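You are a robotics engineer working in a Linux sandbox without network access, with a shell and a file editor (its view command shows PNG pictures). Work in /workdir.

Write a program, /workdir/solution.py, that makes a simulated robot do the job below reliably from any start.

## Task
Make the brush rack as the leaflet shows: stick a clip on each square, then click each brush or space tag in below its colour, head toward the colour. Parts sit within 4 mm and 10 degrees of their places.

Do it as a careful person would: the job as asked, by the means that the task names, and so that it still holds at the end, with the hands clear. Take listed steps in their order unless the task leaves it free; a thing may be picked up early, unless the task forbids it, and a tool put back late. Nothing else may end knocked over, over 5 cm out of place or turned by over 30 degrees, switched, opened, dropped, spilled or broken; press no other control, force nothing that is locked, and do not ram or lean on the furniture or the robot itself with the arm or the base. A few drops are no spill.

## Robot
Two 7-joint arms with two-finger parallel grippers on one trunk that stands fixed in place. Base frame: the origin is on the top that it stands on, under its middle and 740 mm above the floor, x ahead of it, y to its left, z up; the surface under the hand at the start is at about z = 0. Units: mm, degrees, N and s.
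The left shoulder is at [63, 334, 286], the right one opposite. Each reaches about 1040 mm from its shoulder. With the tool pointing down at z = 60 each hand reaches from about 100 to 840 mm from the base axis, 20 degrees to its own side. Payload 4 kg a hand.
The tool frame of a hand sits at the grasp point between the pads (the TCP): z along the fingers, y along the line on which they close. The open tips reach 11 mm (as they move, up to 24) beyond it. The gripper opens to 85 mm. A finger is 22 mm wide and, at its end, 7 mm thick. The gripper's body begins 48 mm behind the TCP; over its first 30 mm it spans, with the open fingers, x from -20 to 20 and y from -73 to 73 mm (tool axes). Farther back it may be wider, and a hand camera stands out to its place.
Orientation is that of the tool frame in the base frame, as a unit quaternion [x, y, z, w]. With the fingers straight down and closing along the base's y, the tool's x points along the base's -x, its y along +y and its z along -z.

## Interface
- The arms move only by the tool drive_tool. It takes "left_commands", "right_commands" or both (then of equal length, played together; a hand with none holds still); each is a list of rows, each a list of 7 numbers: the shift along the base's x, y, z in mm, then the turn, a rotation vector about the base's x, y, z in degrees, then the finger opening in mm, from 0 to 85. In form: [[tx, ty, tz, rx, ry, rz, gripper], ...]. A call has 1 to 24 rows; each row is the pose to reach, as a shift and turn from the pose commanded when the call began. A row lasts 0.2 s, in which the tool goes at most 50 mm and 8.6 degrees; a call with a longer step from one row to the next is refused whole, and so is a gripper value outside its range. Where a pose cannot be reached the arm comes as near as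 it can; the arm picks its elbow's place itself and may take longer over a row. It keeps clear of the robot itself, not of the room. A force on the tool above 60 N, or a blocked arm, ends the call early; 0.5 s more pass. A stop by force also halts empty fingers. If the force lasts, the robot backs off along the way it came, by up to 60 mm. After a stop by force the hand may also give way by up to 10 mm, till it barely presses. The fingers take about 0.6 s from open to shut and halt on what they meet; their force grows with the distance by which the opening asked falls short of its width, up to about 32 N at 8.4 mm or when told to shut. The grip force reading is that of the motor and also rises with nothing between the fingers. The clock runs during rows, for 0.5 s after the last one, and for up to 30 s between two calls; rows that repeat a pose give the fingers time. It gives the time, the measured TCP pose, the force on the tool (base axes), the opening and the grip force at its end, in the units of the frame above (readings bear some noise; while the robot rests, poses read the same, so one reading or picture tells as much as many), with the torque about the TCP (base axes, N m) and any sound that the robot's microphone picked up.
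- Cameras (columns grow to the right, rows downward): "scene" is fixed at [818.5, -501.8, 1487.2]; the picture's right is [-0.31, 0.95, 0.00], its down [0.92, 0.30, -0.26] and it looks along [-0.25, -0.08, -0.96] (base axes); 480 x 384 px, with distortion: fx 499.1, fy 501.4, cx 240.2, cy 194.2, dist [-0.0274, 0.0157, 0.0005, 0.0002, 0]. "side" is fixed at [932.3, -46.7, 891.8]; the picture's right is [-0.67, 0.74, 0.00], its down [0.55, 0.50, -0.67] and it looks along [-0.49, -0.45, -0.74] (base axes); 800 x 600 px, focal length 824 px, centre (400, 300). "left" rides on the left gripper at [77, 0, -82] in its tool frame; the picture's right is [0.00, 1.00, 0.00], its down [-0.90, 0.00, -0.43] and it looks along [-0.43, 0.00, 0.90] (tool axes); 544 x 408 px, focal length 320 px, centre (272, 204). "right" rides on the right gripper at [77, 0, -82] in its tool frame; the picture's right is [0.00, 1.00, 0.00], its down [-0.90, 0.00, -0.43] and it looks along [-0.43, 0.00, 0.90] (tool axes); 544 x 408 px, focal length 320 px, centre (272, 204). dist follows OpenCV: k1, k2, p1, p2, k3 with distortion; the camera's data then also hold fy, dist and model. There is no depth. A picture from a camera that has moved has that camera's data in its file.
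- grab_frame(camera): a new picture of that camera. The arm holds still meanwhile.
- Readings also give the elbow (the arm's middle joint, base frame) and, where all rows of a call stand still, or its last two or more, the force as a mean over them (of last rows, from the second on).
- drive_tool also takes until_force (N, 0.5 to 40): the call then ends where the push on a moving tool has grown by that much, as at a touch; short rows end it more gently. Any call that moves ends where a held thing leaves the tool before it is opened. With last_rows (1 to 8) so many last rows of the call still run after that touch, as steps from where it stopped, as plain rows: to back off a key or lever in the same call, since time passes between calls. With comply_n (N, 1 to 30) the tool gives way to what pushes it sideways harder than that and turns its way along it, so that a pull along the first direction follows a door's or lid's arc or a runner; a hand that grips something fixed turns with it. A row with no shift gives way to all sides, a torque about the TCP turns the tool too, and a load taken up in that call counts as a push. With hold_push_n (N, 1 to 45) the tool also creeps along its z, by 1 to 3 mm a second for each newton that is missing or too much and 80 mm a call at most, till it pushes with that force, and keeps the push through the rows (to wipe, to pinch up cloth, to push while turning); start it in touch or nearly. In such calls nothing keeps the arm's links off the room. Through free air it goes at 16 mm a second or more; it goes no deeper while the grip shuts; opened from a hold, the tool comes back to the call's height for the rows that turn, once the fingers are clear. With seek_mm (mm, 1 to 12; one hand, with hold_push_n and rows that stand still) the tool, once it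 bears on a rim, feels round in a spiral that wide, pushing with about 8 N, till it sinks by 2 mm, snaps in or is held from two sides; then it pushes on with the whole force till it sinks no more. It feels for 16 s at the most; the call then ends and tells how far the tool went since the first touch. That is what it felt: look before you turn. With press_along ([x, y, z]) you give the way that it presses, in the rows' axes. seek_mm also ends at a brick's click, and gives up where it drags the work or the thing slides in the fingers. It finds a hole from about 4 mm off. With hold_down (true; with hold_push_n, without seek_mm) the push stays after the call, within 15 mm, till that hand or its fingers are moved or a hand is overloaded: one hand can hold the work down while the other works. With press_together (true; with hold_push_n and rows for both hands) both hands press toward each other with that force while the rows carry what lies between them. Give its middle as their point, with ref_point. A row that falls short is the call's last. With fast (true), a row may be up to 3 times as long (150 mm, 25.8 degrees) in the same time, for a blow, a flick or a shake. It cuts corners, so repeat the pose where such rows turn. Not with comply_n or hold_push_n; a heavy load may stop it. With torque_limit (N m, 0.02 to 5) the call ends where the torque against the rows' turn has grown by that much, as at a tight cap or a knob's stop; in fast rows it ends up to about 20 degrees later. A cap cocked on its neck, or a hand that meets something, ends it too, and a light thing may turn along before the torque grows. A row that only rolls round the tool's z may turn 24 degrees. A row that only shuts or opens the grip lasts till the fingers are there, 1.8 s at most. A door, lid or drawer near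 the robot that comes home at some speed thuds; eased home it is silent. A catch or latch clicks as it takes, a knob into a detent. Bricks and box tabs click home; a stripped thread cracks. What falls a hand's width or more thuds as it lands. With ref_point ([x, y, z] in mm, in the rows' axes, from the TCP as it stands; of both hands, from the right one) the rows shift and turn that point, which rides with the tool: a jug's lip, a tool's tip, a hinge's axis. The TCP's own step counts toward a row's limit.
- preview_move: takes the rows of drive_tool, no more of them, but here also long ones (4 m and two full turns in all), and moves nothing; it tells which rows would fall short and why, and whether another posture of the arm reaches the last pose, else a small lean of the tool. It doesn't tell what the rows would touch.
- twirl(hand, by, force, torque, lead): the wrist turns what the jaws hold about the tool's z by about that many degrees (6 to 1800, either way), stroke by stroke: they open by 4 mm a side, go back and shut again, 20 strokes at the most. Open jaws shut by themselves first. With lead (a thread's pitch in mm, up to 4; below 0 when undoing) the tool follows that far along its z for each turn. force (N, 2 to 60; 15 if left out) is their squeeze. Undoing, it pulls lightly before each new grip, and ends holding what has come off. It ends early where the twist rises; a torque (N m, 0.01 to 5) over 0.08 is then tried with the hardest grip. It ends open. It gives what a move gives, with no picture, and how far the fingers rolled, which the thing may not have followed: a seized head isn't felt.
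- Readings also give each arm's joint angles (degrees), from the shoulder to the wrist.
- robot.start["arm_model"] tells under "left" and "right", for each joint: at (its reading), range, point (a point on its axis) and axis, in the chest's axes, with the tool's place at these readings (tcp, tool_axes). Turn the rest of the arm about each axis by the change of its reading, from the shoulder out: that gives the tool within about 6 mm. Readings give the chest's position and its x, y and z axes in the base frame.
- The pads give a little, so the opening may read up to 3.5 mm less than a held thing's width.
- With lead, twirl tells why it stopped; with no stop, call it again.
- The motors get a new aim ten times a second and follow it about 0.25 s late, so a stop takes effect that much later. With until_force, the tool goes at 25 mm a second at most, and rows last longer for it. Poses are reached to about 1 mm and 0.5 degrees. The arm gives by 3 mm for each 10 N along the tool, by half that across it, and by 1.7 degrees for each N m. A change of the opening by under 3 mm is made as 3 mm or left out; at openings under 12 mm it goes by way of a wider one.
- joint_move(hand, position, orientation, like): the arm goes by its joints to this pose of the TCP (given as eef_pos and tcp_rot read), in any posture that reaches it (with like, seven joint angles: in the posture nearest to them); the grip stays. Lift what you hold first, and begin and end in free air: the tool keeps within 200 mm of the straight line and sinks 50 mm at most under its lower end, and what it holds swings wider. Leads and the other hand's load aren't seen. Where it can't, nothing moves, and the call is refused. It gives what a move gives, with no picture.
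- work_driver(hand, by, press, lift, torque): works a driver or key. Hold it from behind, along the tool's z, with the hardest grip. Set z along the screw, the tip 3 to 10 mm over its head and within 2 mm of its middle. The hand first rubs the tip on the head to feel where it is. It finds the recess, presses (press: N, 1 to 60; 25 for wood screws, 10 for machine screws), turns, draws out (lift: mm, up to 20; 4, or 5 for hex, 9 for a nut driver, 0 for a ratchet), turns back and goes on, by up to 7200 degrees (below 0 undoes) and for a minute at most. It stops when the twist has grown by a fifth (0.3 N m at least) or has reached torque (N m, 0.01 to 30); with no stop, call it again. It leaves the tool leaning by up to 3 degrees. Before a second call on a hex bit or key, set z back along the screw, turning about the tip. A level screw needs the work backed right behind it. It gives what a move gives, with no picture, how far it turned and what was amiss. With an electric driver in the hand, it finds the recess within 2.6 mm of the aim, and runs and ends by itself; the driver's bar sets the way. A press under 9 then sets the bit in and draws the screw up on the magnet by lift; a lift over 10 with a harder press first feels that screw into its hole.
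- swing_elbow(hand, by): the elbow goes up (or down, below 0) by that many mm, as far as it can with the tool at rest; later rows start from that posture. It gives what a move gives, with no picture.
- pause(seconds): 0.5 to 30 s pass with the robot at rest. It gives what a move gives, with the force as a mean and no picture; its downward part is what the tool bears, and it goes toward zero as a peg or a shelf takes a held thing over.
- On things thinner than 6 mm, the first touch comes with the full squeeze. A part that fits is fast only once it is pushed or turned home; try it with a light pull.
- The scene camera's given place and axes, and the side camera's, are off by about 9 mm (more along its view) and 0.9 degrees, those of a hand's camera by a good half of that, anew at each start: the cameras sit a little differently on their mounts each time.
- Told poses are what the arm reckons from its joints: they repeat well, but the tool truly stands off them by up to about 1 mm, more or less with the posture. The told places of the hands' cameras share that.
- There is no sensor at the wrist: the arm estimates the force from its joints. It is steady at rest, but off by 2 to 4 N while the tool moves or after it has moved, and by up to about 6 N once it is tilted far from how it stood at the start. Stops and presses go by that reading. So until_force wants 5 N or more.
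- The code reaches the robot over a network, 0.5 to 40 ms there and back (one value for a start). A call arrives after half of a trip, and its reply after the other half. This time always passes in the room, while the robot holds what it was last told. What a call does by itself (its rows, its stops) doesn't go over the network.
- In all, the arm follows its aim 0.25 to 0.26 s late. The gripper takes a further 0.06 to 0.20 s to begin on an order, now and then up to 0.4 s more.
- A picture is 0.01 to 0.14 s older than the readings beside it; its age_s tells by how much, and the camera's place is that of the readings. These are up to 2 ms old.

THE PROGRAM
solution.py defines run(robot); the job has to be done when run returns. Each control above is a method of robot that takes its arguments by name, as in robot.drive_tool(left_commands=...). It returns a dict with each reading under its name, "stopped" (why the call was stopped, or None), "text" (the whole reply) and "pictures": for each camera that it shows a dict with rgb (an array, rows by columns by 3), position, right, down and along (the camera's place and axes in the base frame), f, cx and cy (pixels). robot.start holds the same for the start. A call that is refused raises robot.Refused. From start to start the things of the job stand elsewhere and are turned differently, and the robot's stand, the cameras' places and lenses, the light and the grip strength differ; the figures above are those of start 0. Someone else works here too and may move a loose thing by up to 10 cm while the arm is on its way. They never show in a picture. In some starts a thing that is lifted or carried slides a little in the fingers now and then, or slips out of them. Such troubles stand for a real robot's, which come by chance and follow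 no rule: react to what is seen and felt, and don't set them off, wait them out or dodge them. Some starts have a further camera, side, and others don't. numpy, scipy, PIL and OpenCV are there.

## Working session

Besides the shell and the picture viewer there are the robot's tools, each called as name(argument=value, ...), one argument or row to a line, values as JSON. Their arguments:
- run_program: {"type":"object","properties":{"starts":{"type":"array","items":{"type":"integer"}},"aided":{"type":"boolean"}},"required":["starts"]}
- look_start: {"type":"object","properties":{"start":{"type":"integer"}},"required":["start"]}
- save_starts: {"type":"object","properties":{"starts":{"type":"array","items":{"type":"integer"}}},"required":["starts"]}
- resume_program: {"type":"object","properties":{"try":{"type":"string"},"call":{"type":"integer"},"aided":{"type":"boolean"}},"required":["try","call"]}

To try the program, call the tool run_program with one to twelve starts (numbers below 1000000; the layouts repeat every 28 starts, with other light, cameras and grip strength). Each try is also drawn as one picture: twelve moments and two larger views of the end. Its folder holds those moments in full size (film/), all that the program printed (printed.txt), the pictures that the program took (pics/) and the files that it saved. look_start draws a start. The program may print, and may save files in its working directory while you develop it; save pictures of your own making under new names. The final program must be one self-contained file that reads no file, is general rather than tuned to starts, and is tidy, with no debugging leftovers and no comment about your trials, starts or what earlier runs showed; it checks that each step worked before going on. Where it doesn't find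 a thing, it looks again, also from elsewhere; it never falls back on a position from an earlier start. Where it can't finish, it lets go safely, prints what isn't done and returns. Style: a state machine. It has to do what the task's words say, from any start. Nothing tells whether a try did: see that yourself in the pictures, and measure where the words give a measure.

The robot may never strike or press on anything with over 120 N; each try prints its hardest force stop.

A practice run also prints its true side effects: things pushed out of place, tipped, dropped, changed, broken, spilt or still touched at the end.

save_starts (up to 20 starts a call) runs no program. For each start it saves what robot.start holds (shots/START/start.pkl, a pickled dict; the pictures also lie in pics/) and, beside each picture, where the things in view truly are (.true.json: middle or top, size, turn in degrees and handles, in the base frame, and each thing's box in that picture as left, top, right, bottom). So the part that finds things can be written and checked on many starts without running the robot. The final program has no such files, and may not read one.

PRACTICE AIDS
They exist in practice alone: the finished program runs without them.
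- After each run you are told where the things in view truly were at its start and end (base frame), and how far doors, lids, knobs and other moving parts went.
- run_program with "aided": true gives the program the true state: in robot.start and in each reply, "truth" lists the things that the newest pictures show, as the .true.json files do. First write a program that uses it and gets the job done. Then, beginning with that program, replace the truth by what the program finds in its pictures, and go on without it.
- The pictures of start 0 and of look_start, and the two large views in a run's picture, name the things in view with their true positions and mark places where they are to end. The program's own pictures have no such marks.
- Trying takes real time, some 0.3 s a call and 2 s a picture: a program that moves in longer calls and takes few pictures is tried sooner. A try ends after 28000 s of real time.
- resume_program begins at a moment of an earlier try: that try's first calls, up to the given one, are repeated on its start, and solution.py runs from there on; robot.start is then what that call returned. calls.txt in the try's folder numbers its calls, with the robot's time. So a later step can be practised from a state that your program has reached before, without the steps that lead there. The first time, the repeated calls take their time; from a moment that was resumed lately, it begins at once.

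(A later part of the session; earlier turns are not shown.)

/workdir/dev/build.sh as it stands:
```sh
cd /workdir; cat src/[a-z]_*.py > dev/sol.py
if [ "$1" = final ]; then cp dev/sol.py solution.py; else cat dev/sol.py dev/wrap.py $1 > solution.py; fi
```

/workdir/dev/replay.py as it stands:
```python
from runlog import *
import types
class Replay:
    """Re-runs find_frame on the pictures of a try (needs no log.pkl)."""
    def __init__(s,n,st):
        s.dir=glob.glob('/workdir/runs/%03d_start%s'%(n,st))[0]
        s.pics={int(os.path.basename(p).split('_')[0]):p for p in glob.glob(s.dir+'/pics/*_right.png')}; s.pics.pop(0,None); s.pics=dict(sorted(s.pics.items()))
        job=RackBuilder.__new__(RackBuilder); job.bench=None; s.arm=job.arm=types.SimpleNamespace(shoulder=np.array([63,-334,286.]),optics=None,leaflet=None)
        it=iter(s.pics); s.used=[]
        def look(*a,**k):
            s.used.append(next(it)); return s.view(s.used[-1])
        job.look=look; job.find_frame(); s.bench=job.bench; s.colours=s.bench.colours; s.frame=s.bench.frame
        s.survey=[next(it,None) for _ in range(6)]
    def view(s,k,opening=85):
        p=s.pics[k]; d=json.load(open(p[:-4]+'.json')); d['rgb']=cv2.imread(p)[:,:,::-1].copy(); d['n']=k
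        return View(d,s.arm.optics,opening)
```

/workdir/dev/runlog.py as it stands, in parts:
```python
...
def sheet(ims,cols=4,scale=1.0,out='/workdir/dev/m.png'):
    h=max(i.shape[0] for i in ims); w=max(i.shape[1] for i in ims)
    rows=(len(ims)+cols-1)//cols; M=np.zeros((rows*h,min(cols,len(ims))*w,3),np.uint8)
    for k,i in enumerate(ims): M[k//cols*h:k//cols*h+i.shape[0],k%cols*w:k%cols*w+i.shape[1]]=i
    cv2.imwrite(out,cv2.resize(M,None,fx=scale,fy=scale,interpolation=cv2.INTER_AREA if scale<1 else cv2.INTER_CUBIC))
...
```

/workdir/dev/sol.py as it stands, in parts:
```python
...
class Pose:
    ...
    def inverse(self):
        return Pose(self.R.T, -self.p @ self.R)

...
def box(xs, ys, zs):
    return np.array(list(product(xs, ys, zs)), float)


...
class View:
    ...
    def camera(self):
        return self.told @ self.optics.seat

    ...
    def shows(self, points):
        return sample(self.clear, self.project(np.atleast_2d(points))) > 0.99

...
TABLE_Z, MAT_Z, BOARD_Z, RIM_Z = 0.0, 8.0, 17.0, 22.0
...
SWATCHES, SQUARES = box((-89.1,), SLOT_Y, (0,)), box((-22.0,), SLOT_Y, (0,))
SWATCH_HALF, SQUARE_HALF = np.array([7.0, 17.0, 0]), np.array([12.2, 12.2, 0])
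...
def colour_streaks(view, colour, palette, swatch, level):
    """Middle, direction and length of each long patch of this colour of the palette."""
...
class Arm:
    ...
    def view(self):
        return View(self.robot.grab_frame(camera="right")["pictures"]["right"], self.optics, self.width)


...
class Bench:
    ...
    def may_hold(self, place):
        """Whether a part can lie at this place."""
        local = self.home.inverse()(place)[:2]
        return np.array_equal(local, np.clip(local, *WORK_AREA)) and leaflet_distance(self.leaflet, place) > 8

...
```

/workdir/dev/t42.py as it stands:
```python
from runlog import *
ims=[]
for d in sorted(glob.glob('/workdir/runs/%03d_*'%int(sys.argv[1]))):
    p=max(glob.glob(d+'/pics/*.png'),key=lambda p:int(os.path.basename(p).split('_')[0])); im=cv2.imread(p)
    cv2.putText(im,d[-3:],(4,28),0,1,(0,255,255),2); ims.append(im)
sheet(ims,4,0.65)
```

resume_program(
  try="054_start329",
  call=934,
)

```text
start 329: the program ran to its end; ended at 1656 s after 53 calls; force stops 0; side effects: none; picture: runs/058_start329/film.png
truly, at the start (base frame, mm): beaded brush frame middle [330.0, -651.0, 15.0], turned 91.0 degrees; adhesive brush clip middle [452.0, -902.0, 15.0], turned 89.0 degrees; adhesive brush clip middle [557.0, -662.0, 11.0], turned 164.0 degrees; adhesive brush clip middle [480.0, -521.0, 15.0], turned 123.0 degrees; adhesive brush clip middle [425.0, -415.0, 15.0], turned 150.0 degrees; adhesive brush clip middle [480.0, -843.0, 15.0], turned 163.0 degrees; adhesive brush clip middle [505.0, -425.0, 15.0], turned 143.0 degrees; adhesive brush clip middle [530.0, -588.0, 15.0], turned -16.0 degrees; adhesive brush clip middle [549.0, -437.0, 12.0], turned -21.0 degrees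; ink brush middle [316.0, -287.0, 20.0], turned -80.0 degrees; space tag middle [463.0, -310.0, 14.0], turned 140.0 degrees; ink brush middle [384.0, -948.0, 20.0], turned -96.0 degrees; ink brush middle [305.0, -402.0, 20.0], turned 89.0 degrees; space tag middle [374.0, -1089.0, 11.0], turned 74.0 degrees; ink brush middle [200.0, -1095.0, 6.0], turned -139.0 degrees; ink brush middle [300.0, -341.0, 20.0], turned 93.0 degrees
truly, at the end (base frame, mm): beaded brush frame middle [331.0, -652.0, 15.0], turned 91.0 degrees; adhesive brush clip middle [310.0, -765.0, 24.0], turned 91.0 degrees; adhesive brush clip middle [307.0, -496.0, 24.0], turned 91.0 degrees; adhesive brush clip middle [308.0, -630.0, 24.0], turned 90.0 degrees; adhesive brush clip middle [310.0, -810.0, 24.0], turned 91.0 degrees; adhesive brush clip middle [307.0, -585.0, 24.0], turned 91.0 degrees; adhesive brush clip middle [309.0, -721.0, 24.0], turned 91.0 degrees; adhesive brush clip middle [309.0, -675.0, 24.0], turned -89.0 degrees; adhesive brush clip middle [307.0, -540.0, 24.0], turned -89.0 degrees; ink brush middle [327.0, -810.0, 29.0], turned 91.0 degrees; space tag middle [323.0, -765.0, 23.0], turned 91.0 degrees; ink brush middle [326.0, -720.0, 29.0], turned 90.0 degrees; ink brush middle [326.0, -675.0, 29.0], turned 92.0 degrees; space tag middle [324.0, -920.0, 14.0], turned 60.0 degrees; ink brush middle [325.0, -584.0, 29.0], turned 91.0 degrees; ink brush middle [325.0, -540.0, 29.0], turned 91.0 degrees
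State.GRASP (array([  388., -1100.,     6.]), np.float64(7.680970961348285))
State.SET_ASIDE (34.3, 7.3, 5.5) 42.8 0.0
aside 0.0
State.GRASP (array([ 322., -919.,   14.]), np.float64(0.0))
State.PLACE (34, 0, 5.5) 22.0 0.0
Not done: the clip of square 1, the clip of square 2, the clip of square 3, the clip of square 4, the clip of square 6, the clip of square 7, the clip of square 8, the brush or tag of square 1, the brush or tag of square 2, the brush or tag of square 3, the brush or tag of square 4, the brush or tag of square 5, the brush or tag of square 6, the brush or tag of square 7, the brush or tag of square 8
```

```bash
cd /workdir/dev && sh build.sh final && cp ../solution.py final_059.py && awk 'length>120' ../solution.py; python -m pyflakes ../solution.py 2>&1 | head; grep -nE "truth|open\(|pickle|imwrite|np\.save" ../solution.py; diff final_054.py final_059.py; python t42.py 54
```

```text
python3.13: No module named pyflakes
906c906
<     def reaches(self, pose):
---
>     def reaches(self, pose, leeway=0.0):
911c911
<                 and (not self.leaflet or self.leaflet_room(joints) > self.caution)
---
>                 and (not self.leaflet or self.leaflet_room(joints) > self.caution - leeway)
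1198a1199
> LEEWAY = 5.5  # so much of the arm's margin from the leaflet may be given up for a part that is hard to reach
1306c1307
<         if cost + lack > min(lowest, HOPELESS_COST) or not all(map(arm.reaches, poses)):
---
>         if cost + lack > min(lowest, HOPELESS_COST) or not all(arm.reaches(pose, LEEWAY) for pose in poses):
1312a1314
>         cost += 6 * max(0, *(-arm.leaflet_room(arm.posture(pose)) for pose in poses))
```

View /workdir/dev/m.png

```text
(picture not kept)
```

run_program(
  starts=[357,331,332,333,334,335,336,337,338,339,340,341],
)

```text
start 357: the program ran to its end; ended at 1491 s after 897 calls; force stops 0; side effects: none; picture: runs/059_start357/film.png
truly, at the start (base frame, mm): beaded brush frame middle [330.0, -651.0, 15.0], turned 91.0 degrees; adhesive brush clip middle [452.0, -902.0, 15.0], turned 89.0 degrees; adhesive brush clip middle [557.0, -662.0, 11.0], turned 164.0 degrees; adhesive brush clip middle [480.0, -522.0, 15.0], turned 123.0 degrees; adhesive brush clip middle [425.0, -415.0, 15.0], turned 150.0 degrees; adhesive brush clip middle [480.0, -844.0, 15.0], turned 163.0 degrees; adhesive brush clip middle [505.0, -425.0, 15.0], turned 143.0 degrees; adhesive brush clip middle [529.0, -588.0, 15.0], turned -16.0 degrees; adhesive brush clip middle [549.0, -437.0, 12.0], turned -21.0 degrees; ink brush middle [316.0, -287.0, 20.0], turned -80.0 degrees; space tag middle [463.0, -311.0, 14.0], turned 140.0 degrees; ink brush middle [383.0, -948.0, 20.0], turned -96.0 degrees; ink brush middle [305.0, -402.0, 20.0], turned 89.0 degrees; space tag middle [374.0, -1089.0, 11.0], turned 74.0 degrees; ink brush middle [200.0, -1095.0, 6.0], turned -139.0 degrees; ink brush middle [300.0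, -341.0, 20.0], turned 93.0 degrees
truly, at the end (base frame, mm): beaded brush frame middle [331.0, -652.0, 15.0], turned 91.0 degrees; adhesive brush clip middle [309.0, -720.0, 24.0], turned 91.0 degrees; adhesive brush clip middle [307.0, -495.0, 24.0], turned 90.0 degrees; adhesive brush clip middle [307.0, -585.0, 24.0], turned 91.0 degrees; adhesive brush clip middle [311.0, -810.0, 24.0], turned 91.0 degrees; adhesive brush clip middle [309.0, -675.0, 24.0], turned 91.0 degrees; adhesive brush clip middle [309.0, -766.0, 24.0], turned 91.0 degrees; adhesive brush clip middle [307.0, -540.0, 24.0], turned -89.0 degrees; adhesive brush clip middle [308.0, -631.0, 24.0], turned -89.0 degrees; ink brush middle [328.0, -809.0, 29.0], turned 91.0 degrees; space tag middle [323.0, -765.0, 23.0], turned 91.0 degrees; ink brush middle [327.0, -720.0, 29.0], turned 91.0 degrees; ink brush middle [326.0, -675.0, 29.0], turned 91.0 degrees; space tag middle [322.0, -631.0, 23.0], turned 91.0 degrees; ink brush middle [325.0, -585.0, 29.0], turned 90.0 degrees; ink brush middle [325.0, -540.0, 29.0], turned 90.0 degrees
The rack is complete.

start 331: the program ran to its end; ended at 1197 s after 788 calls; force stops 0; side effects: none; picture: runs/059_start331/film.png
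truly, at the start (base frame, mm): beaded brush frame middle [332.0, -650.0, 15.0], turned 90.0 degrees; adhesive brush clip middle [462.0, -1051.0, 15.0], turned 29.0 degrees; adhesive brush clip middle [484.0, -508.0, 15.0], turned 92.0 degrees; adhesive brush clip middle [558.0, -667.0, 7.0], turned -103.0 degrees; adhesive brush clip middle [540.0, -820.0, 15.0], turned 12.0 degrees; adhesive brush clip middle [472.0, -415.0, 15.0], turned 40.0 degrees; adhesive brush clip middle [489.0, -562.0, 15.0], turned -86.0 degrees; adhesive brush clip middle [540.0, -592.0, 15.0], turned -64.0 degrees; adhesive brush clip middle [415.0, -409.0, 15.0], turned 163.0 degrees; ink brush middle [391.0, -276.0, 20.0], turned -111.0 degrees; space tag middle [460.0, -349.0, 14.0], turned 95.0 degrees; ink brush middle [397.0, -954.0, 20.0], turned -130.0 degrees; ink brush middle [560.0, -467.0, 12.0], turned 2.0 degrees; space tag middle [522.0, -909.0, 14.0], turned 143.0 degrees; ink brush middle [251.0, -1072.0, 20.0], turned 88.0 degrees; ink brush middle [305.0, -339.0, 20.0], turned 92.0 degrees
truly, at the end (base frame, mm): beaded brush frame middle [333.0, -651.0, 15.0], turned 90.0 degrees; adhesive brush clip middle [311.0, -673.0, 24.0], turned 90.0 degrees; adhesive brush clip middle [311.0, -539.0, 24.0], turned 90.0 degrees; adhesive brush clip middle [311.0, -584.0, 24.0], turned -90.0 degrees; adhesive brush clip middle [311.0, -763.0, 24.0], turned -90.0 degrees; adhesive brush clip middle [310.0, -808.0, 24.0], turned -90.0 degrees; adhesive brush clip middle [311.0, -494.0, 24.0], turned -90.0 degrees; adhesive brush clip middle [311.0, -629.0, 24.0], turned -90.0 degrees; adhesive brush clip middle [311.0, -718.0, 24.0], turned 90.0 degrees; ink brush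 middle [328.0, -808.0, 29.0], turned 90.0 degrees; space tag middle [324.0, -763.0, 23.0], turned 89.0 degrees; ink brush middle [329.0, -718.0, 29.0], turned 90.0 degrees; ink brush middle [328.0, -674.0, 29.0], turned 89.0 degrees; space tag middle [324.0, -629.0, 23.0], turned 89.0 degrees; ink brush middle [328.0, -585.0, 29.0], turned 88.0 degrees; ink brush middle [329.0, -539.0, 29.0], turned 90.0 degrees
The rack is complete.

start 332: the program ran to its end; ended at 1533 s after 909 calls; force stops 0; side effects: none; picture: runs/059_start332/film.png
truly, at the start (base frame, mm): beaded brush frame middle [332.0, -700.0, 15.0], turned 90.0 degrees; adhesive brush clip middle [447.0, -944.0, 15.0], turned 8.0 degrees; adhesive brush clip middle [530.0, -1076.0, 15.0], turned -101.0 degrees; adhesive brush clip middle [512.0, -736.0, 15.0], turned -63.0 degrees; adhesive brush clip middle [517.0, -475.0, 15.0], turned -57.0 degrees; adhesive brush clip middle [484.0, -679.0, 15.0], turned -110.0 degrees; adhesive brush clip middle [559.0, -347.0, 11.0], turned 75.0 degrees; adhesive brush clip middle [500.0, -614.0, 15.0], turned 50.0 degrees; adhesive brush clip middle [380.0, -282.0, 15.0], turned -136.0 degrees; ink brush middle [315.0, -331.0, 20.0], turned 87.0 degrees; space tag middle [466.0, -332.0, 14.0], turned 69.0 degrees; ink brush middle [171.0, -1028.0, 16.0], turned -90.0 degrees; ink brush middle [310.0, -451.0, 20.0], turned 88.0 degrees; space tag middle [506.0, -914.0, 14.0], turned 157.0 degrees; ink brush middle [209.0, -1118.0, 18.0], turned -48.0 degrees; ink brush middle [194.0, -344.0, 12.0], turned 1.0 degrees
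truly, at the end (base frame, mm): beaded brush frame middle [333.0, -701.0, 15.0], turned 90.0 degrees; adhesive brush clip middle [310.0, -769.0, 24.0], turned -90.0 degrees; adhesive brush clip middle [311.0, -723.0, 24.0], turned -90.0 degrees; adhesive brush clip middle [310.0, -679.0, 24.0], turned -89.0 degrees; adhesive brush clip middle [311.0, -858.0, 24.0], turned -90.0 degrees; adhesive brush clip middle [311.0, -633.0, 24.0], turned -90.0 degrees; adhesive brush clip middle [311.0, -588.0, 24.0], turned -90.0 degrees; adhesive brush clip middle [311.0, -544.0, 24.0], turned -90.0 degrees; adhesive brush clip middle [311.0, -813.0, 24.0], turned 90.0 degrees; ink brush middle [328.0, -858.0, 29.0], turned 90.0 degrees; space tag middle [324.0, -813.0, 23.0], turned 90.0 degrees; ink brush middle [328.0, -770.0, 29.0], turned 90.0 degrees; ink brush middle [328.0, -723.0, 29.0], turned 91.0 degrees; space tag middle [323.0, -679.0, 23.0], turned 90.0 degrees; ink brush middle [328.0, -633.0, 29.0], turned 90.0 degrees; ink brush middle [328.0, -587.0, 29.0], turned 91.0 degrees
place, the clip of square 3: the part slipped out of the fingers
place, the clip of square 8: the part slipped out of the fingers
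place, the brush or tag of square 8: the part slipped out of the fingers
The rack is complete.

start 333: the program ran to its end; ended at 1435 s after 870 calls; force stops 0; side effects: none; picture: runs/059_start333/film.png
truly, at the start (base frame, mm): beaded brush frame middle [334.0, -653.0, 15.0], turned 90.0 degrees; adhesive brush clip middle [468.0, -1033.0, 15.0], turned 59.0 degrees; adhesive brush clip middle [529.0, -805.0, 15.0], turned 151.0 degrees; adhesive brush clip middle [462.0, -387.0, 15.0], turned -92.0 degrees; adhesive brush clip middle [551.0, -654.0, 14.0], turned 27.0 degrees; adhesive brush clip middle [541.0, -741.0, 15.0], turned -1.0 degrees; adhesive brush clip middle [537.0, -446.0, 15.0], turned -4.0 degrees; adhesive brush clip middle [279.0, -296.0, 15.0], turned -76.0 degrees; adhesive brush clip middle [500.0, -674.0, 15.0], turned 25.0 degrees; ink brush middle [451.0, -267.0, 20.0], turned -61.0 degrees; space tag middle [535.0, -389.0, 14.0], turned -104.0 degrees; ink brush middle [333.0, -1019.0, 20.0], turned 146.0 degrees; ink brush middle [312.0, -403.0, 20.0], turned 88.0 degrees; space tag middle [535.0, -1006.0, 14.0], turned -6.0 degrees; ink brush middle [195.0, -1056.0, 12.0], turned -173.0 degrees; ink brush middle [308.0, -342.0, 20.0], turned 92.0 degrees
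truly, at the end (base frame, mm): beaded brush frame middle [334.0, -654.0, 15.0], turned 90.0 degrees; adhesive brush clip middle [312.0, -631.0, 24.0], turned -90.0 degrees; adhesive brush clip middle [312.0, -541.0, 24.0], turned 90.0 degrees; adhesive brush clip middle [311.0, -766.0, 24.0], turned -90.0 degrees; adhesive brush clip middle [312.0, -586.0, 24.0], turned 90.0 degrees; adhesive brush clip middle [312.0, -811.0, 24.0], turned -90.0 degrees; adhesive brush clip middle [312.0, -676.0, 24.0], turned -90.0 degrees; adhesive brush clip middle [312.0, -721.0, 24.0], turned 90.0 degrees; adhesive brush clip middle [312.0, -496.0, 24.0], turned -91.0 degrees; ink brush middle [329.0, -811.0, 29.0], turned 89.0 degrees; space tag middle [325.0, -766.0, 23.0], turned 90.0 degrees; ink brush middle [329.0, -721.0, 29.0], turned 91.0 degrees; ink brush middle [330.0, -676.0, 29.0], turned 92.0 degrees; space tag middle [325.0, -631.0, 23.0], turned 89.0 degrees; ink brush middle [330.0, -586.0, 29.0], turned 90.0 degrees; ink brush middle [330.0, -541.0, 29.0], turned 90.0 degrees
set_aside, the clip of square 3: the part slipped out of the fingers
place, the clip of square 6: the part slipped out of the fingers
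grasp, the brush or tag of square 3: the part isn't where it was
The rack is complete.

start 334: the program ran to its end; ended at 1290 s after 855 calls; force stops 0; side effects: none; picture: runs/059_start334/film.png
truly, at the start (base frame, mm): beaded brush frame middle [324.0, -688.0, 15.0], turned 90.0 degrees; adhesive brush clip middle [470.0, -695.0, 15.0], turned -2.0 degrees; adhesive brush clip middle [403.0, -946.0, 15.0], turned -37.0 degrees; adhesive brush clip middle [526.0, -469.0, 15.0], turned 141.0 degrees; adhesive brush clip middle [534.0, -800.0, 15.0], turned -116.0 degrees; adhesive brush clip middle [525.0, -647.0, 15.0], turned -60.0 degrees; adhesive brush clip middle [516.0, -316.0, 15.0], turned 97.0 degrees; adhesive brush clip middle [535.0, -739.0, 15.0], turned -80.0 degrees; adhesive brush clip middle [454.0, -374.0, 15.0], turned -28.0 degrees; ink brush middle [392.0, -276.0, 20.0], turned 88.0 degrees; space tag middle [222.0, -306.0, 14.0], turned -173.0 degrees; ink brush middle [520.0, -981.0, 20.0], turned -2.0 degrees; ink brush middle [303.0, -438.0, 20.0], turned 88.0 degrees; space tag middle [404.0, -1046.0, 14.0], turned -53.0 degrees; ink brush middle [248.0, -1044.0, 20.0], turned 150.0 degrees; ink brush middle [298.0, -377.0, 20.0], turned 92.0 degrees
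truly, at the end (base frame, mm): beaded brush frame middle [325.0, -689.0, 15.0], turned 90.0 degrees; adhesive brush clip middle [303.0, -623.0, 24.0], turned -90.0 degrees; adhesive brush clip middle [303.0, -802.0, 24.0], turned -90.0 degrees; adhesive brush clip middle [303.0, -756.0, 24.0], turned 90.0 degrees; adhesive brush clip middle [303.0, -711.0, 24.0], turned -90.0 degrees; adhesive brush clip middle [304.0, -577.0, 24.0], turned -90.0 degrees; adhesive brush clip middle [303.0, -666.0, 24.0], turned 90.0 degrees; adhesive brush clip middle [302.0, -846.0, 24.0], turned -90.0 degrees; adhesive brush clip middle [304.0, -532.0, 24.0], turned -90.0 degrees; ink brush middle [320.0, -847.0, 29.0], turned 88.0 degrees; space tag middle [316.0, -802.0, 23.0], turned 90.0 degrees; ink brush middle [321.0, -757.0, 29.0], turned 89.0 degrees; ink brush middle [321.0, -711.0, 29.0], turned 89.0 degrees; space tag middle [317.0, -667.0, 23.0], turned 90.0 degrees; ink brush middle [321.0, -623.0, 29.0], turned 89.0 degrees; ink brush middle [321.0, -577.0, 29.0], turned 89.0 degrees
place, the clip of square 1: the part slipped out of the fingers
place, the brush or tag of square 6: the part slipped out of the fingers
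The rack is complete.

start 335: the program ran to its end; ended at 1352 s after 868 calls; force stops 0; side effects: none; picture: runs/059_start335/film.png
truly, at the start (base frame, mm): beaded brush frame middle [332.0, -650.0, 15.0], turned 90.0 degrees; adhesive brush clip middle [540.0, -789.0, 15.0], turned 33.0 degrees; adhesive brush clip middle [507.0, -859.0, 15.0], turned -78.0 degrees; adhesive brush clip middle [540.0, -637.0, 15.0], turned 33.0 degrees; adhesive brush clip middle [532.0, -440.0, 15.0], turned 178.0 degrees; adhesive brush clip middle [514.0, -396.0, 15.0], turned -142.0 degrees; adhesive brush clip middle [489.0, -674.0, 15.0], turned 99.0 degrees; adhesive brush clip middle [443.0, -391.0, 15.0], turned 161.0 degrees; adhesive brush clip middle [540.0, -686.0, 15.0], turned 133.0 degrees; ink brush middle [231.0, -271.0, 20.0], turned -83.0 degrees; space tag middle [468.0, -288.0, 14.0], turned -55.0 degrees; ink brush middle [190.0, -977.0, 16.0], turned -111.0 degrees; ink brush middle [193.0, -407.0, 16.0], turned -87.0 degrees; space tag middle [469.0, -973.0, 14.0], turned -51.0 degrees; ink brush middle [323.0, -1076.0, 20.0], turned 80.0 degrees; ink brush middle [305.0, -339.0, 20.0], turned 92.0 degrees
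truly, at the end (base frame, mm): beaded brush frame middle [332.0, -651.0, 15.0], turned 90.0 degrees; adhesive brush clip middle [310.0, -763.0, 24.0], turned -90.0 degrees; adhesive brush clip middle [310.0, -538.0, 24.0], turned -90.0 degrees; adhesive brush clip middle [310.0, -673.0, 24.0], turned -90.0 degrees; adhesive brush clip middle [310.0, -584.0, 24.0], turned 90.0 degrees; adhesive brush clip middle [310.0, -718.0, 24.0], turned 90.0 degrees; adhesive brush clip middle [310.0, -493.0, 24.0], turned 91.0 degrees; adhesive brush clip middle [310.0, -808.0, 24.0], turned 90.0 degrees; adhesive brush clip middle [310.0, -628.0, 24.0], turned 90.0 degrees; ink brush middle [328.0, -808.0, 29.0], turned 90.0 degrees; space tag middle [324.0, -763.0, 23.0], turned 91.0 degrees; ink brush middle [328.0, -718.0, 29.0], turned 90.0 degrees; ink brush middle [327.0, -673.0, 29.0], turned 90.0 degrees; space tag middle [323.0, -628.0, 23.0], turned 90.0 degrees; ink brush middle [328.0, -584.0, 29.0], turned 90.0 degrees; ink brush middle [328.0, -538.0, 29.0], turned 92.0 degrees
place, the clip of square 3: the part slipped out of the fingers
The rack is complete.

start 336: the program ran to its end; ended at 1303 s after 876 calls; force stops 0; side effects: none; picture: runs/059_start336/film.png
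truly, at the start (base frame, mm): beaded brush frame middle [332.0, -650.0, 15.0], turned 90.0 degrees; adhesive brush clip middle [491.0, -943.0, 15.0], turned 127.0 degrees; adhesive brush clip middle [413.0, -893.0, 15.0], turned -115.0 degrees; adhesive brush clip middle [527.0, -585.0, 15.0], turned 73.0 degrees; adhesive brush clip middle [540.0, -808.0, 15.0], turned 171.0 degrees; adhesive brush clip middle [544.0, -870.0, 15.0], turned 155.0 degrees; adhesive brush clip middle [498.0, -875.0, 15.0], turned -105.0 degrees; adhesive brush clip middle [500.0, -530.0, 15.0], turned 90.0 degrees; adhesive brush clip middle [417.0, -409.0, 15.0], turned -58.0 degrees; ink brush middle [434.0, -226.0, 18.0], turned 164.0 degrees; space tag middle [528.0, -396.0, 14.0], turned -94.0 degrees; ink brush middle [248.0, -1049.0, 20.0], turned 69.0 degrees; ink brush middle [419.0, -345.0, 20.0], turned 94.0 degrees; space tag middle [447.0, -973.0, 14.0], turned 176.0 degrees; ink brush middle [410.0, -1084.0, 17.0], turned 104.0 degrees; ink brush middle [242.0, -230.0, 19.0], turned 96.0 degrees
truly, at the end (base frame, mm): beaded brush frame middle [333.0, -651.0, 15.0], turned 90.0 degrees; adhesive brush clip middle [312.0, -629.0, 24.0], turned 90.0 degrees; adhesive brush clip middle [311.0, -808.0, 24.0], turned -90.0 degrees; adhesive brush clip middle [311.0, -494.0, 24.0], turned 90.0 degrees; adhesive brush clip middle [311.0, -719.0, 24.0], turned 90.0 degrees; adhesive brush clip middle [311.0, -583.0, 24.0], turned 90.0 degrees; adhesive brush clip middle [311.0, -674.0, 24.0], turned -90.0 degrees; adhesive brush clip middle [312.0, -538.0, 24.0], turned 90.0 degrees; adhesive brush clip middle [311.0, -764.0, 24.0], turned -90.0 degrees; ink brush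 middle [329.0, -808.0, 29.0], turned 90.0 degrees; space tag middle [324.0, -764.0, 23.0], turned 90.0 degrees; ink brush middle [329.0, -718.0, 29.0], turned 91.0 degrees; ink brush middle [329.0, -674.0, 29.0], turned 90.0 degrees; space tag middle [325.0, -629.0, 23.0], turned 90.0 degrees; ink brush middle [329.0, -583.0, 29.0], turned 90.0 degrees; ink brush middle [329.0, -538.0, 29.0], turned 92.0 degrees
set_aside, the brush or tag of square 7: the part slipped out of the fingers
fasten, the brush or tag of square 8: the part didn't click in
The rack is complete.

start 337: the program ran to its end; ended at 1327 s after 852 calls; force stops 0; side effects: none; picture: runs/059_start337/film.png
truly, at the start (base frame, mm): beaded brush frame middle [332.0, -650.0, 15.0], turned 90.0 degrees; adhesive brush clip middle [558.0, -900.0, 11.0], turned -141.0 degrees; adhesive brush clip middle [541.0, -565.0, 15.0], turned -22.0 degrees; adhesive brush clip middle [519.0, -435.0, 15.0], turned -175.0 degrees; adhesive brush clip middle [559.0, -854.0, 11.0], turned -161.0 degrees; adhesive brush clip middle [477.0, -875.0, 15.0], turned -10.0 degrees; adhesive brush clip middle [507.0, -657.0, 15.0], turned 21.0 degrees; adhesive brush clip middle [500.0, -530.0, 15.0], turned 90.0 degrees; adhesive brush clip middle [405.0, -228.0, 15.0], turned -136.0 degrees; ink brush middle [290.0, -274.0, 20.0], turned 91.0 degrees; space tag middle [508.0, -299.0, 14.0], turned 128.0 degrees; ink brush middle [315.0, -961.0, 20.0], turned 88.0 degrees; ink brush middle [310.0, -401.0, 20.0], turned 88.0 degrees; space tag middle [464.0, -1002.0, 14.0], turned 56.0 degrees; ink brush middle [354.0, -1084.0, 16.0], turned 71.0 degrees; ink brush middle [305.0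, -339.0, 20.0], turned 92.0 degrees
truly, at the end (base frame, mm): beaded brush frame middle [333.0, -651.0, 15.0], turned 90.0 degrees; adhesive brush clip middle [311.0, -539.0, 24.0], turned 90.0 degrees; adhesive brush clip middle [311.0, -809.0, 24.0], turned -90.0 degrees; adhesive brush clip middle [310.0, -719.0, 24.0], turned 90.0 degrees; adhesive brush clip middle [311.0, -629.0, 24.0], turned 90.0 degrees; adhesive brush clip middle [311.0, -764.0, 24.0], turned -90.0 degrees; adhesive brush clip middle [311.0, -494.0, 24.0], turned -90.0 degrees; adhesive brush clip middle [311.0, -584.0, 24.0], turned 90.0 degrees; adhesive brush clip middle [310.0, -675.0, 24.0], turned 90.0 degrees; ink brush middle [329.0, -809.0, 29.0], turned 89.0 degrees; space tag middle [325.0, -764.0, 23.0], turned 90.0 degrees; ink brush middle [328.0, -719.0, 29.0], turned 90.0 degrees; ink brush middle [328.0, -675.0, 29.0], turned 89.0 degrees; space tag middle [324.0, -629.0, 23.0], turned 90.0 degrees; ink brush middle [329.0, -584.0, 29.0], turned 88.0 degrees; ink brush middle [328.0, -539.0, 29.0], turned 90.0 degrees
place, the clip of square 5: the part slipped out of the fingers
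grasp, the brush or tag of square 1: the part isn't where it was
The rack is complete.

start 338: the program ran to its end; ended at 1360 s after 860 calls; force stops 0; side effects: none; picture: runs/059_start338/film.png
truly, at the start (base frame, mm): beaded brush frame middle [332.0, -650.0, 15.0], turned 90.0 degrees; adhesive brush clip middle [535.0, -616.0, 15.0], turned 86.0 degrees; adhesive brush clip middle [459.0, -1031.0, 15.0], turned -124.0 degrees; adhesive brush clip middle [528.0, -687.0, 15.0], turned -175.0 degrees; adhesive brush clip middle [496.0, -538.0, 15.0], turned 108.0 degrees; adhesive brush clip middle [482.0, -768.0, 15.0], turned 98.0 degrees; adhesive brush clip middle [495.0, -826.0, 15.0], turned -155.0 degrees; adhesive brush clip middle [483.0, -433.0, 15.0], turned -54.0 degrees; adhesive brush clip middle [454.0, -375.0, 15.0], turned 99.0 degrees; ink brush middle [240.0, -228.0, 20.0], turned -95.0 degrees; space tag middle [563.0, -291.0, 6.0], turned -3.0 degrees; ink brush middle [339.0, -1083.0, 17.0], turned -107.0 degrees; ink brush middle [310.0, -401.0, 20.0], turned 88.0 degrees; space tag middle [522.0, -942.0, 14.0], turned -28.0 degrees; ink brush middle [234.0, -975.0, 18.0], turned 74.0 degrees; ink brush middle [305.0, -339.0, 20.0], turned 92.0 degrees
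truly, at the end (base frame, mm): beaded brush frame middle [333.0, -651.0, 15.0], turned 90.0 degrees; adhesive brush clip middle [310.0, -628.0, 24.0], turned 90.0 degrees; adhesive brush clip middle [310.0, -807.0, 24.0], turned -90.0 degrees; adhesive brush clip middle [310.0, -584.0, 24.0], turned 90.0 degrees; adhesive brush clip middle [310.0, -493.0, 24.0], turned 90.0 degrees; adhesive brush clip middle [310.0, -673.0, 24.0], turned 90.0 degrees; adhesive brush clip middle [309.0, -540.0, 24.0], turned 90.0 degrees; adhesive brush clip middle [310.0, -719.0, 24.0], turned -90.0 degrees; adhesive brush clip middle [310.0, -763.0, 24.0], turned 90.0 degrees; ink brush middle [328.0, -807.0, 29.0], turned 91.0 degrees; space tag middle [323.0, -763.0, 23.0], turned 89.0 degrees; ink brush middle [327.0, -719.0, 29.0], turned 90.0 degrees; ink brush middle [328.0, -673.0, 29.0], turned 89.0 degrees; space tag middle [323.0, -628.0, 23.0], turned 90.0 degrees; ink brush middle [327.0, -585.0, 29.0], turned 89.0 degrees; ink brush middle [327.0, -540.0, 29.0], turned 89.0 degrees
grasp, the brush or tag of square 1: the part slipped out of the fingers
grasp, the brush or tag of square 1: the part isn't where it was
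set_aside, the brush or tag of square 7: the part slipped out of the fingers
place, the brush or tag of square 7: the part slipped out of the fingers
The rack is complete.

start 339: the program ran to its end; ended at 1408 s after 893 calls; force stops 0; side effects: none; picture: runs/059_start339/film.png
truly, at the start (base frame, mm): beaded brush frame middle [328.0, -663.0, 15.0], turned 89.0 degrees; adhesive brush clip middle [504.0, -577.0, 15.0], turned 21.0 degrees; adhesive brush clip middle [546.0, -979.0, 11.0], turned 64.0 degrees; adhesive brush clip middle [524.0, -703.0, 15.0], turned 60.0 degrees; adhesive brush clip middle [548.0, -807.0, 11.0], turned -5.0 degrees; adhesive brush clip middle [490.0, -852.0, 15.0], turned -8.0 degrees; adhesive brush clip middle [542.0, -325.0, 15.0], turned 10.0 degrees; adhesive brush clip middle [457.0, -411.0, 15.0], turned 83.0 degrees; adhesive brush clip middle [500.0, -301.0, 15.0], turned 59.0 degrees; ink brush middle [269.0, -261.0, 20.0], turned -110.0 degrees; space tag middle [411.0, -233.0, 14.0], turned 22.0 degrees; ink brush middle [358.0, -1084.0, 20.0], turned 85.0 degrees; ink brush middle [327.0, -403.0, 20.0], turned 89.0 degrees; space tag middle [453.0, -923.0, 14.0], turned 70.0 degrees; ink brush middle [405.0, -1022.0, 20.0], turned -106.0 degrees; ink brush middle [306.0, -352.0, 20.0], turned 91.0 degrees
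truly, at the end (base frame, mm): beaded brush frame middle [329.0, -665.0, 15.0], turned 89.0 degrees; adhesive brush clip middle [310.0, -507.0, 24.0], turned -91.0 degrees; adhesive brush clip middle [307.0, -686.0, 24.0], turned 89.0 degrees; adhesive brush clip middle [307.0, -641.0, 24.0], turned 89.0 degrees; adhesive brush clip middle [308.0, -597.0, 24.0], turned -91.0 degrees; adhesive brush clip middle [309.0, -552.0, 24.0], turned -91.0 degrees; adhesive brush clip middle [306.0, -732.0, 24.0], turned -91.0 degrees; adhesive brush clip middle [305.0, -820.0, 24.0], turned 89.0 degrees; adhesive brush clip middle [305.0, -777.0, 24.0], turned -91.0 degrees; ink brush middle [322.0, -821.0, 29.0], turned 88.0 degrees; space tag middle [319.0, -777.0, 23.0], turned 90.0 degrees; ink brush middle [324.0, -732.0, 29.0], turned 89.0 degrees; ink brush middle [324.0, -687.0, 29.0], turned 89.0 degrees; space tag middle [320.0, -642.0, 23.0], turned 89.0 degrees; ink brush middle [326.0, -598.0, 29.0], turned 88.0 degrees; ink brush middle [327.0, -553.0, 29.0], turned 89.0 degrees
fasten, the brush or tag of square 2: the part didn't click in
The rack is complete.

start 340: the program ran to its end; ended at 1423 s after 891 calls; force stops 0; side effects: none; picture: runs/059_start340/film.png
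truly, at the start (base frame, mm): beaded brush frame middle [432.0, -550.0, 15.0], turned 90.0 degrees; adhesive brush clip middle [565.0, -927.0, 15.0], turned -23.0 degrees; adhesive brush clip middle [599.0, -738.0, 15.0], turned 125.0 degrees; adhesive brush clip middle [639.0, -587.0, 15.0], turned -175.0 degrees; adhesive brush clip middle [619.0, -432.0, 15.0], turned -111.0 degrees; adhesive brush clip middle [601.0, -809.0, 15.0], turned 121.0 degrees; adhesive brush clip middle [652.0, -382.0, 12.0], turned -158.0 degrees; adhesive brush clip middle [659.0, -673.0, 11.0], turned 117.0 degrees; adhesive brush clip middle [635.0, -311.0, 15.0], turned 50.0 degrees; ink brush middle [415.0, -181.0, 20.0], turned 87.0 degrees; space tag middle [556.0, -262.0, 14.0], turned -104.0 degrees; ink brush middle [376.0, -848.0, 20.0], turned 94.0 degrees; ink brush middle [410.0, -301.0, 20.0], turned 88.0 degrees; space tag middle [614.0, -877.0, 14.0], turned -97.0 degrees; ink brush middle [451.0, -991.0, 16.0], turned 29.0 degrees; ink brush middle [405.0, -239.0, 20.0], turned 92.0 degrees
truly, at the end (base frame, mm): beaded brush frame middle [433.0, -551.0, 15.0], turned 90.0 degrees; adhesive brush clip middle [411.0, -663.0, 24.0], turned 90.0 degrees; adhesive brush clip middle [411.0, -438.0, 24.0], turned 90.0 degrees; adhesive brush clip middle [411.0, -707.0, 24.0], turned 90.0 degrees; adhesive brush clip middle [411.0, -528.0, 24.0], turned 90.0 degrees; adhesive brush clip middle [411.0, -573.0, 24.0], turned 90.0 degrees; adhesive brush clip middle [411.0, -483.0, 24.0], turned -90.0 degrees; adhesive brush clip middle [412.0, -393.0, 24.0], turned 90.0 degrees; adhesive brush clip middle [412.0, -618.0, 24.0], turned 90.0 degrees; ink brush middle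 [429.0, -708.0, 29.0], turned 90.0 degrees; space tag middle [425.0, -663.0, 23.0], turned 92.0 degrees; ink brush middle [429.0, -618.0, 29.0], turned 91.0 degrees; ink brush middle [429.0, -573.0, 29.0], turned 90.0 degrees; space tag middle [424.0, -527.0, 23.0], turned 92.0 degrees; ink brush middle [452.0, -1095.0, 12.0], turned 2.0 degrees; ink brush middle [429.0, -437.0, 29.0], turned 90.0 degrees
set_aside, the clip of square 3: the part slipped out of the fingers
place, the brush or tag of square 1: the part slipped out of the fingers
grasp, the brush or tag of square 4: the part slipped out of the fingers
Not done: the brush or tag of square 6

start 341: the program ran to its end; ended at 1339 s after 834 calls; force stops 0; side effects: none; picture: runs/059_start341/film.png
truly, at the start (base frame, mm): beaded brush frame middle [332.0, -650.0, 15.0], turned 90.0 degrees; adhesive brush clip middle [393.0, -1035.0, 15.0], turned 169.0 degrees; adhesive brush clip middle [530.0, -887.0, 15.0], turned -165.0 degrees; adhesive brush clip middle [557.0, -710.0, 11.0], turned -5.0 degrees; adhesive brush clip middle [508.0, -518.0, 15.0], turned -175.0 degrees; adhesive brush clip middle [517.0, -421.0, 15.0], turned 127.0 degrees; adhesive brush clip middle [512.0, -556.0, 15.0], turned -83.0 degrees; adhesive brush clip middle [507.0, -259.0, 15.0], turned 34.0 degrees; adhesive brush clip middle [348.0, -338.0, 15.0], turned 62.0 degrees; ink brush middle [279.0, -293.0, 20.0], turned 87.0 degrees; space tag middle [515.0, -342.0, 14.0], turned -91.0 degrees; ink brush middle [249.0, -987.0, 20.0], turned -144.0 degrees; ink brush middle [210.0, -380.0, 17.0], turned 76.0 degrees; space tag middle [341.0, -943.0, 14.0], turned -14.0 degrees;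 ink brush middle [476.0, -1069.0, 19.0], turned -24.0 degrees; ink brush middle [300.0, -238.0, 20.0], turned -93.0 degrees
truly, at the end (base frame, mm): beaded brush frame middle [333.0, -651.0, 15.0], turned 90.0 degrees; adhesive brush clip middle [311.0, -764.0, 24.0], turned 90.0 degrees; adhesive brush clip middle [311.0, -718.0, 24.0], turned 90.0 degrees; adhesive brush clip middle [311.0, -583.0, 24.0], turned -90.0 degrees; adhesive brush clip middle [311.0, -493.0, 24.0], turned 90.0 degrees; adhesive brush clip middle [311.0, -673.0, 24.0], turned 91.0 degrees; adhesive brush clip middle [311.0, -538.0, 24.0], turned -90.0 degrees; adhesive brush clip middle [310.0, -628.0, 24.0], turned -90.0 degrees; adhesive brush clip middle [311.0, -808.0, 24.0], turned -90.0 degrees; ink brush middle [329.0, -807.0, 29.0], turned 91.0 degrees; space tag middle [324.0, -764.0, 23.0], turned 90.0 degrees; ink brush middle [329.0, -719.0, 29.0], turned 89.0 degrees; ink brush middle [329.0, -673.0, 29.0], turned 91.0 degrees; space tag middle [324.0, -628.0, 23.0], turned 90.0 degrees; ink brush middle [329.0, -583.0, 29.0], turned 90.0 degrees; ink brush middle [329.0, -538.0, 29.0], turned 90.0 degrees
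The rack is complete.
```

```bash
cd /workdir/dev && cat > t50.py <<'E'
from replay import *
import sol
R=Replay(59,340); b=R.bench; P=np.array([452,-1095,12.]); print(b.home.inverse()(P))
ims=[]
for k in R.pics:
    v=R.view(k)
    if k>500 and v.shows(P).all() and v.camera.inverse()(P)[2]>50:
        sw=b.frame(SWATCHES[5] + box((-1, 1), (-1, 1), (0,)) * (SWATCH_HALF + 2))
        f=colour_streaks(v,b.colours[5],b.colours,sw,MAT_Z)
        print(k,[(s[0].round(),round(s[2]),bool(b.may_hold(s[0]))) for s in f])
        im=cv2.imread(R.pics[k]); cv2.putText(im,str(k),(5,25),0,0.8,(0,255,255),2); ims.append(im)
sheet(ims[-8:],4,0.6)
E
python t50.py
```

```text
[  19.99 -545.5    -5.  ]
653 [(array([ 450., -986.,   14.]), 152, True)]
655 [(array([  449., -1071.,    14.]), 97, True)]
657 [(array([  451., -1093.,    14.]), 139, False)]
661 [(array([  447., -1079.,    14.]), 111, True)]
663 [(array([  450., -1095.,    14.]), 142, False)]
665 [(array([  449., -1069.,    14.]), 92, True)]
667 [(array([  451., -1094.,    14.]), 141, False)]
680 [(array([  450., -1094.,    14.]), 143, False)]
682 [(array([  447., -1094.,    14.]), 144, False)]
684 [(array([  449., -1094.,    14.]), 142, False)]
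916 [(array([  450., -1094.,    14.]), 143, False)]
918 [(array([  448., -1095.,    14.]), 145, False)]
920 [(array([  449., -1094.,    14.]), 141, False)]
922 [(array([  447., -1093.,    14.]), 141, False)]
924 [(array([  450., -1116.,    14.]), 101, False)]
```

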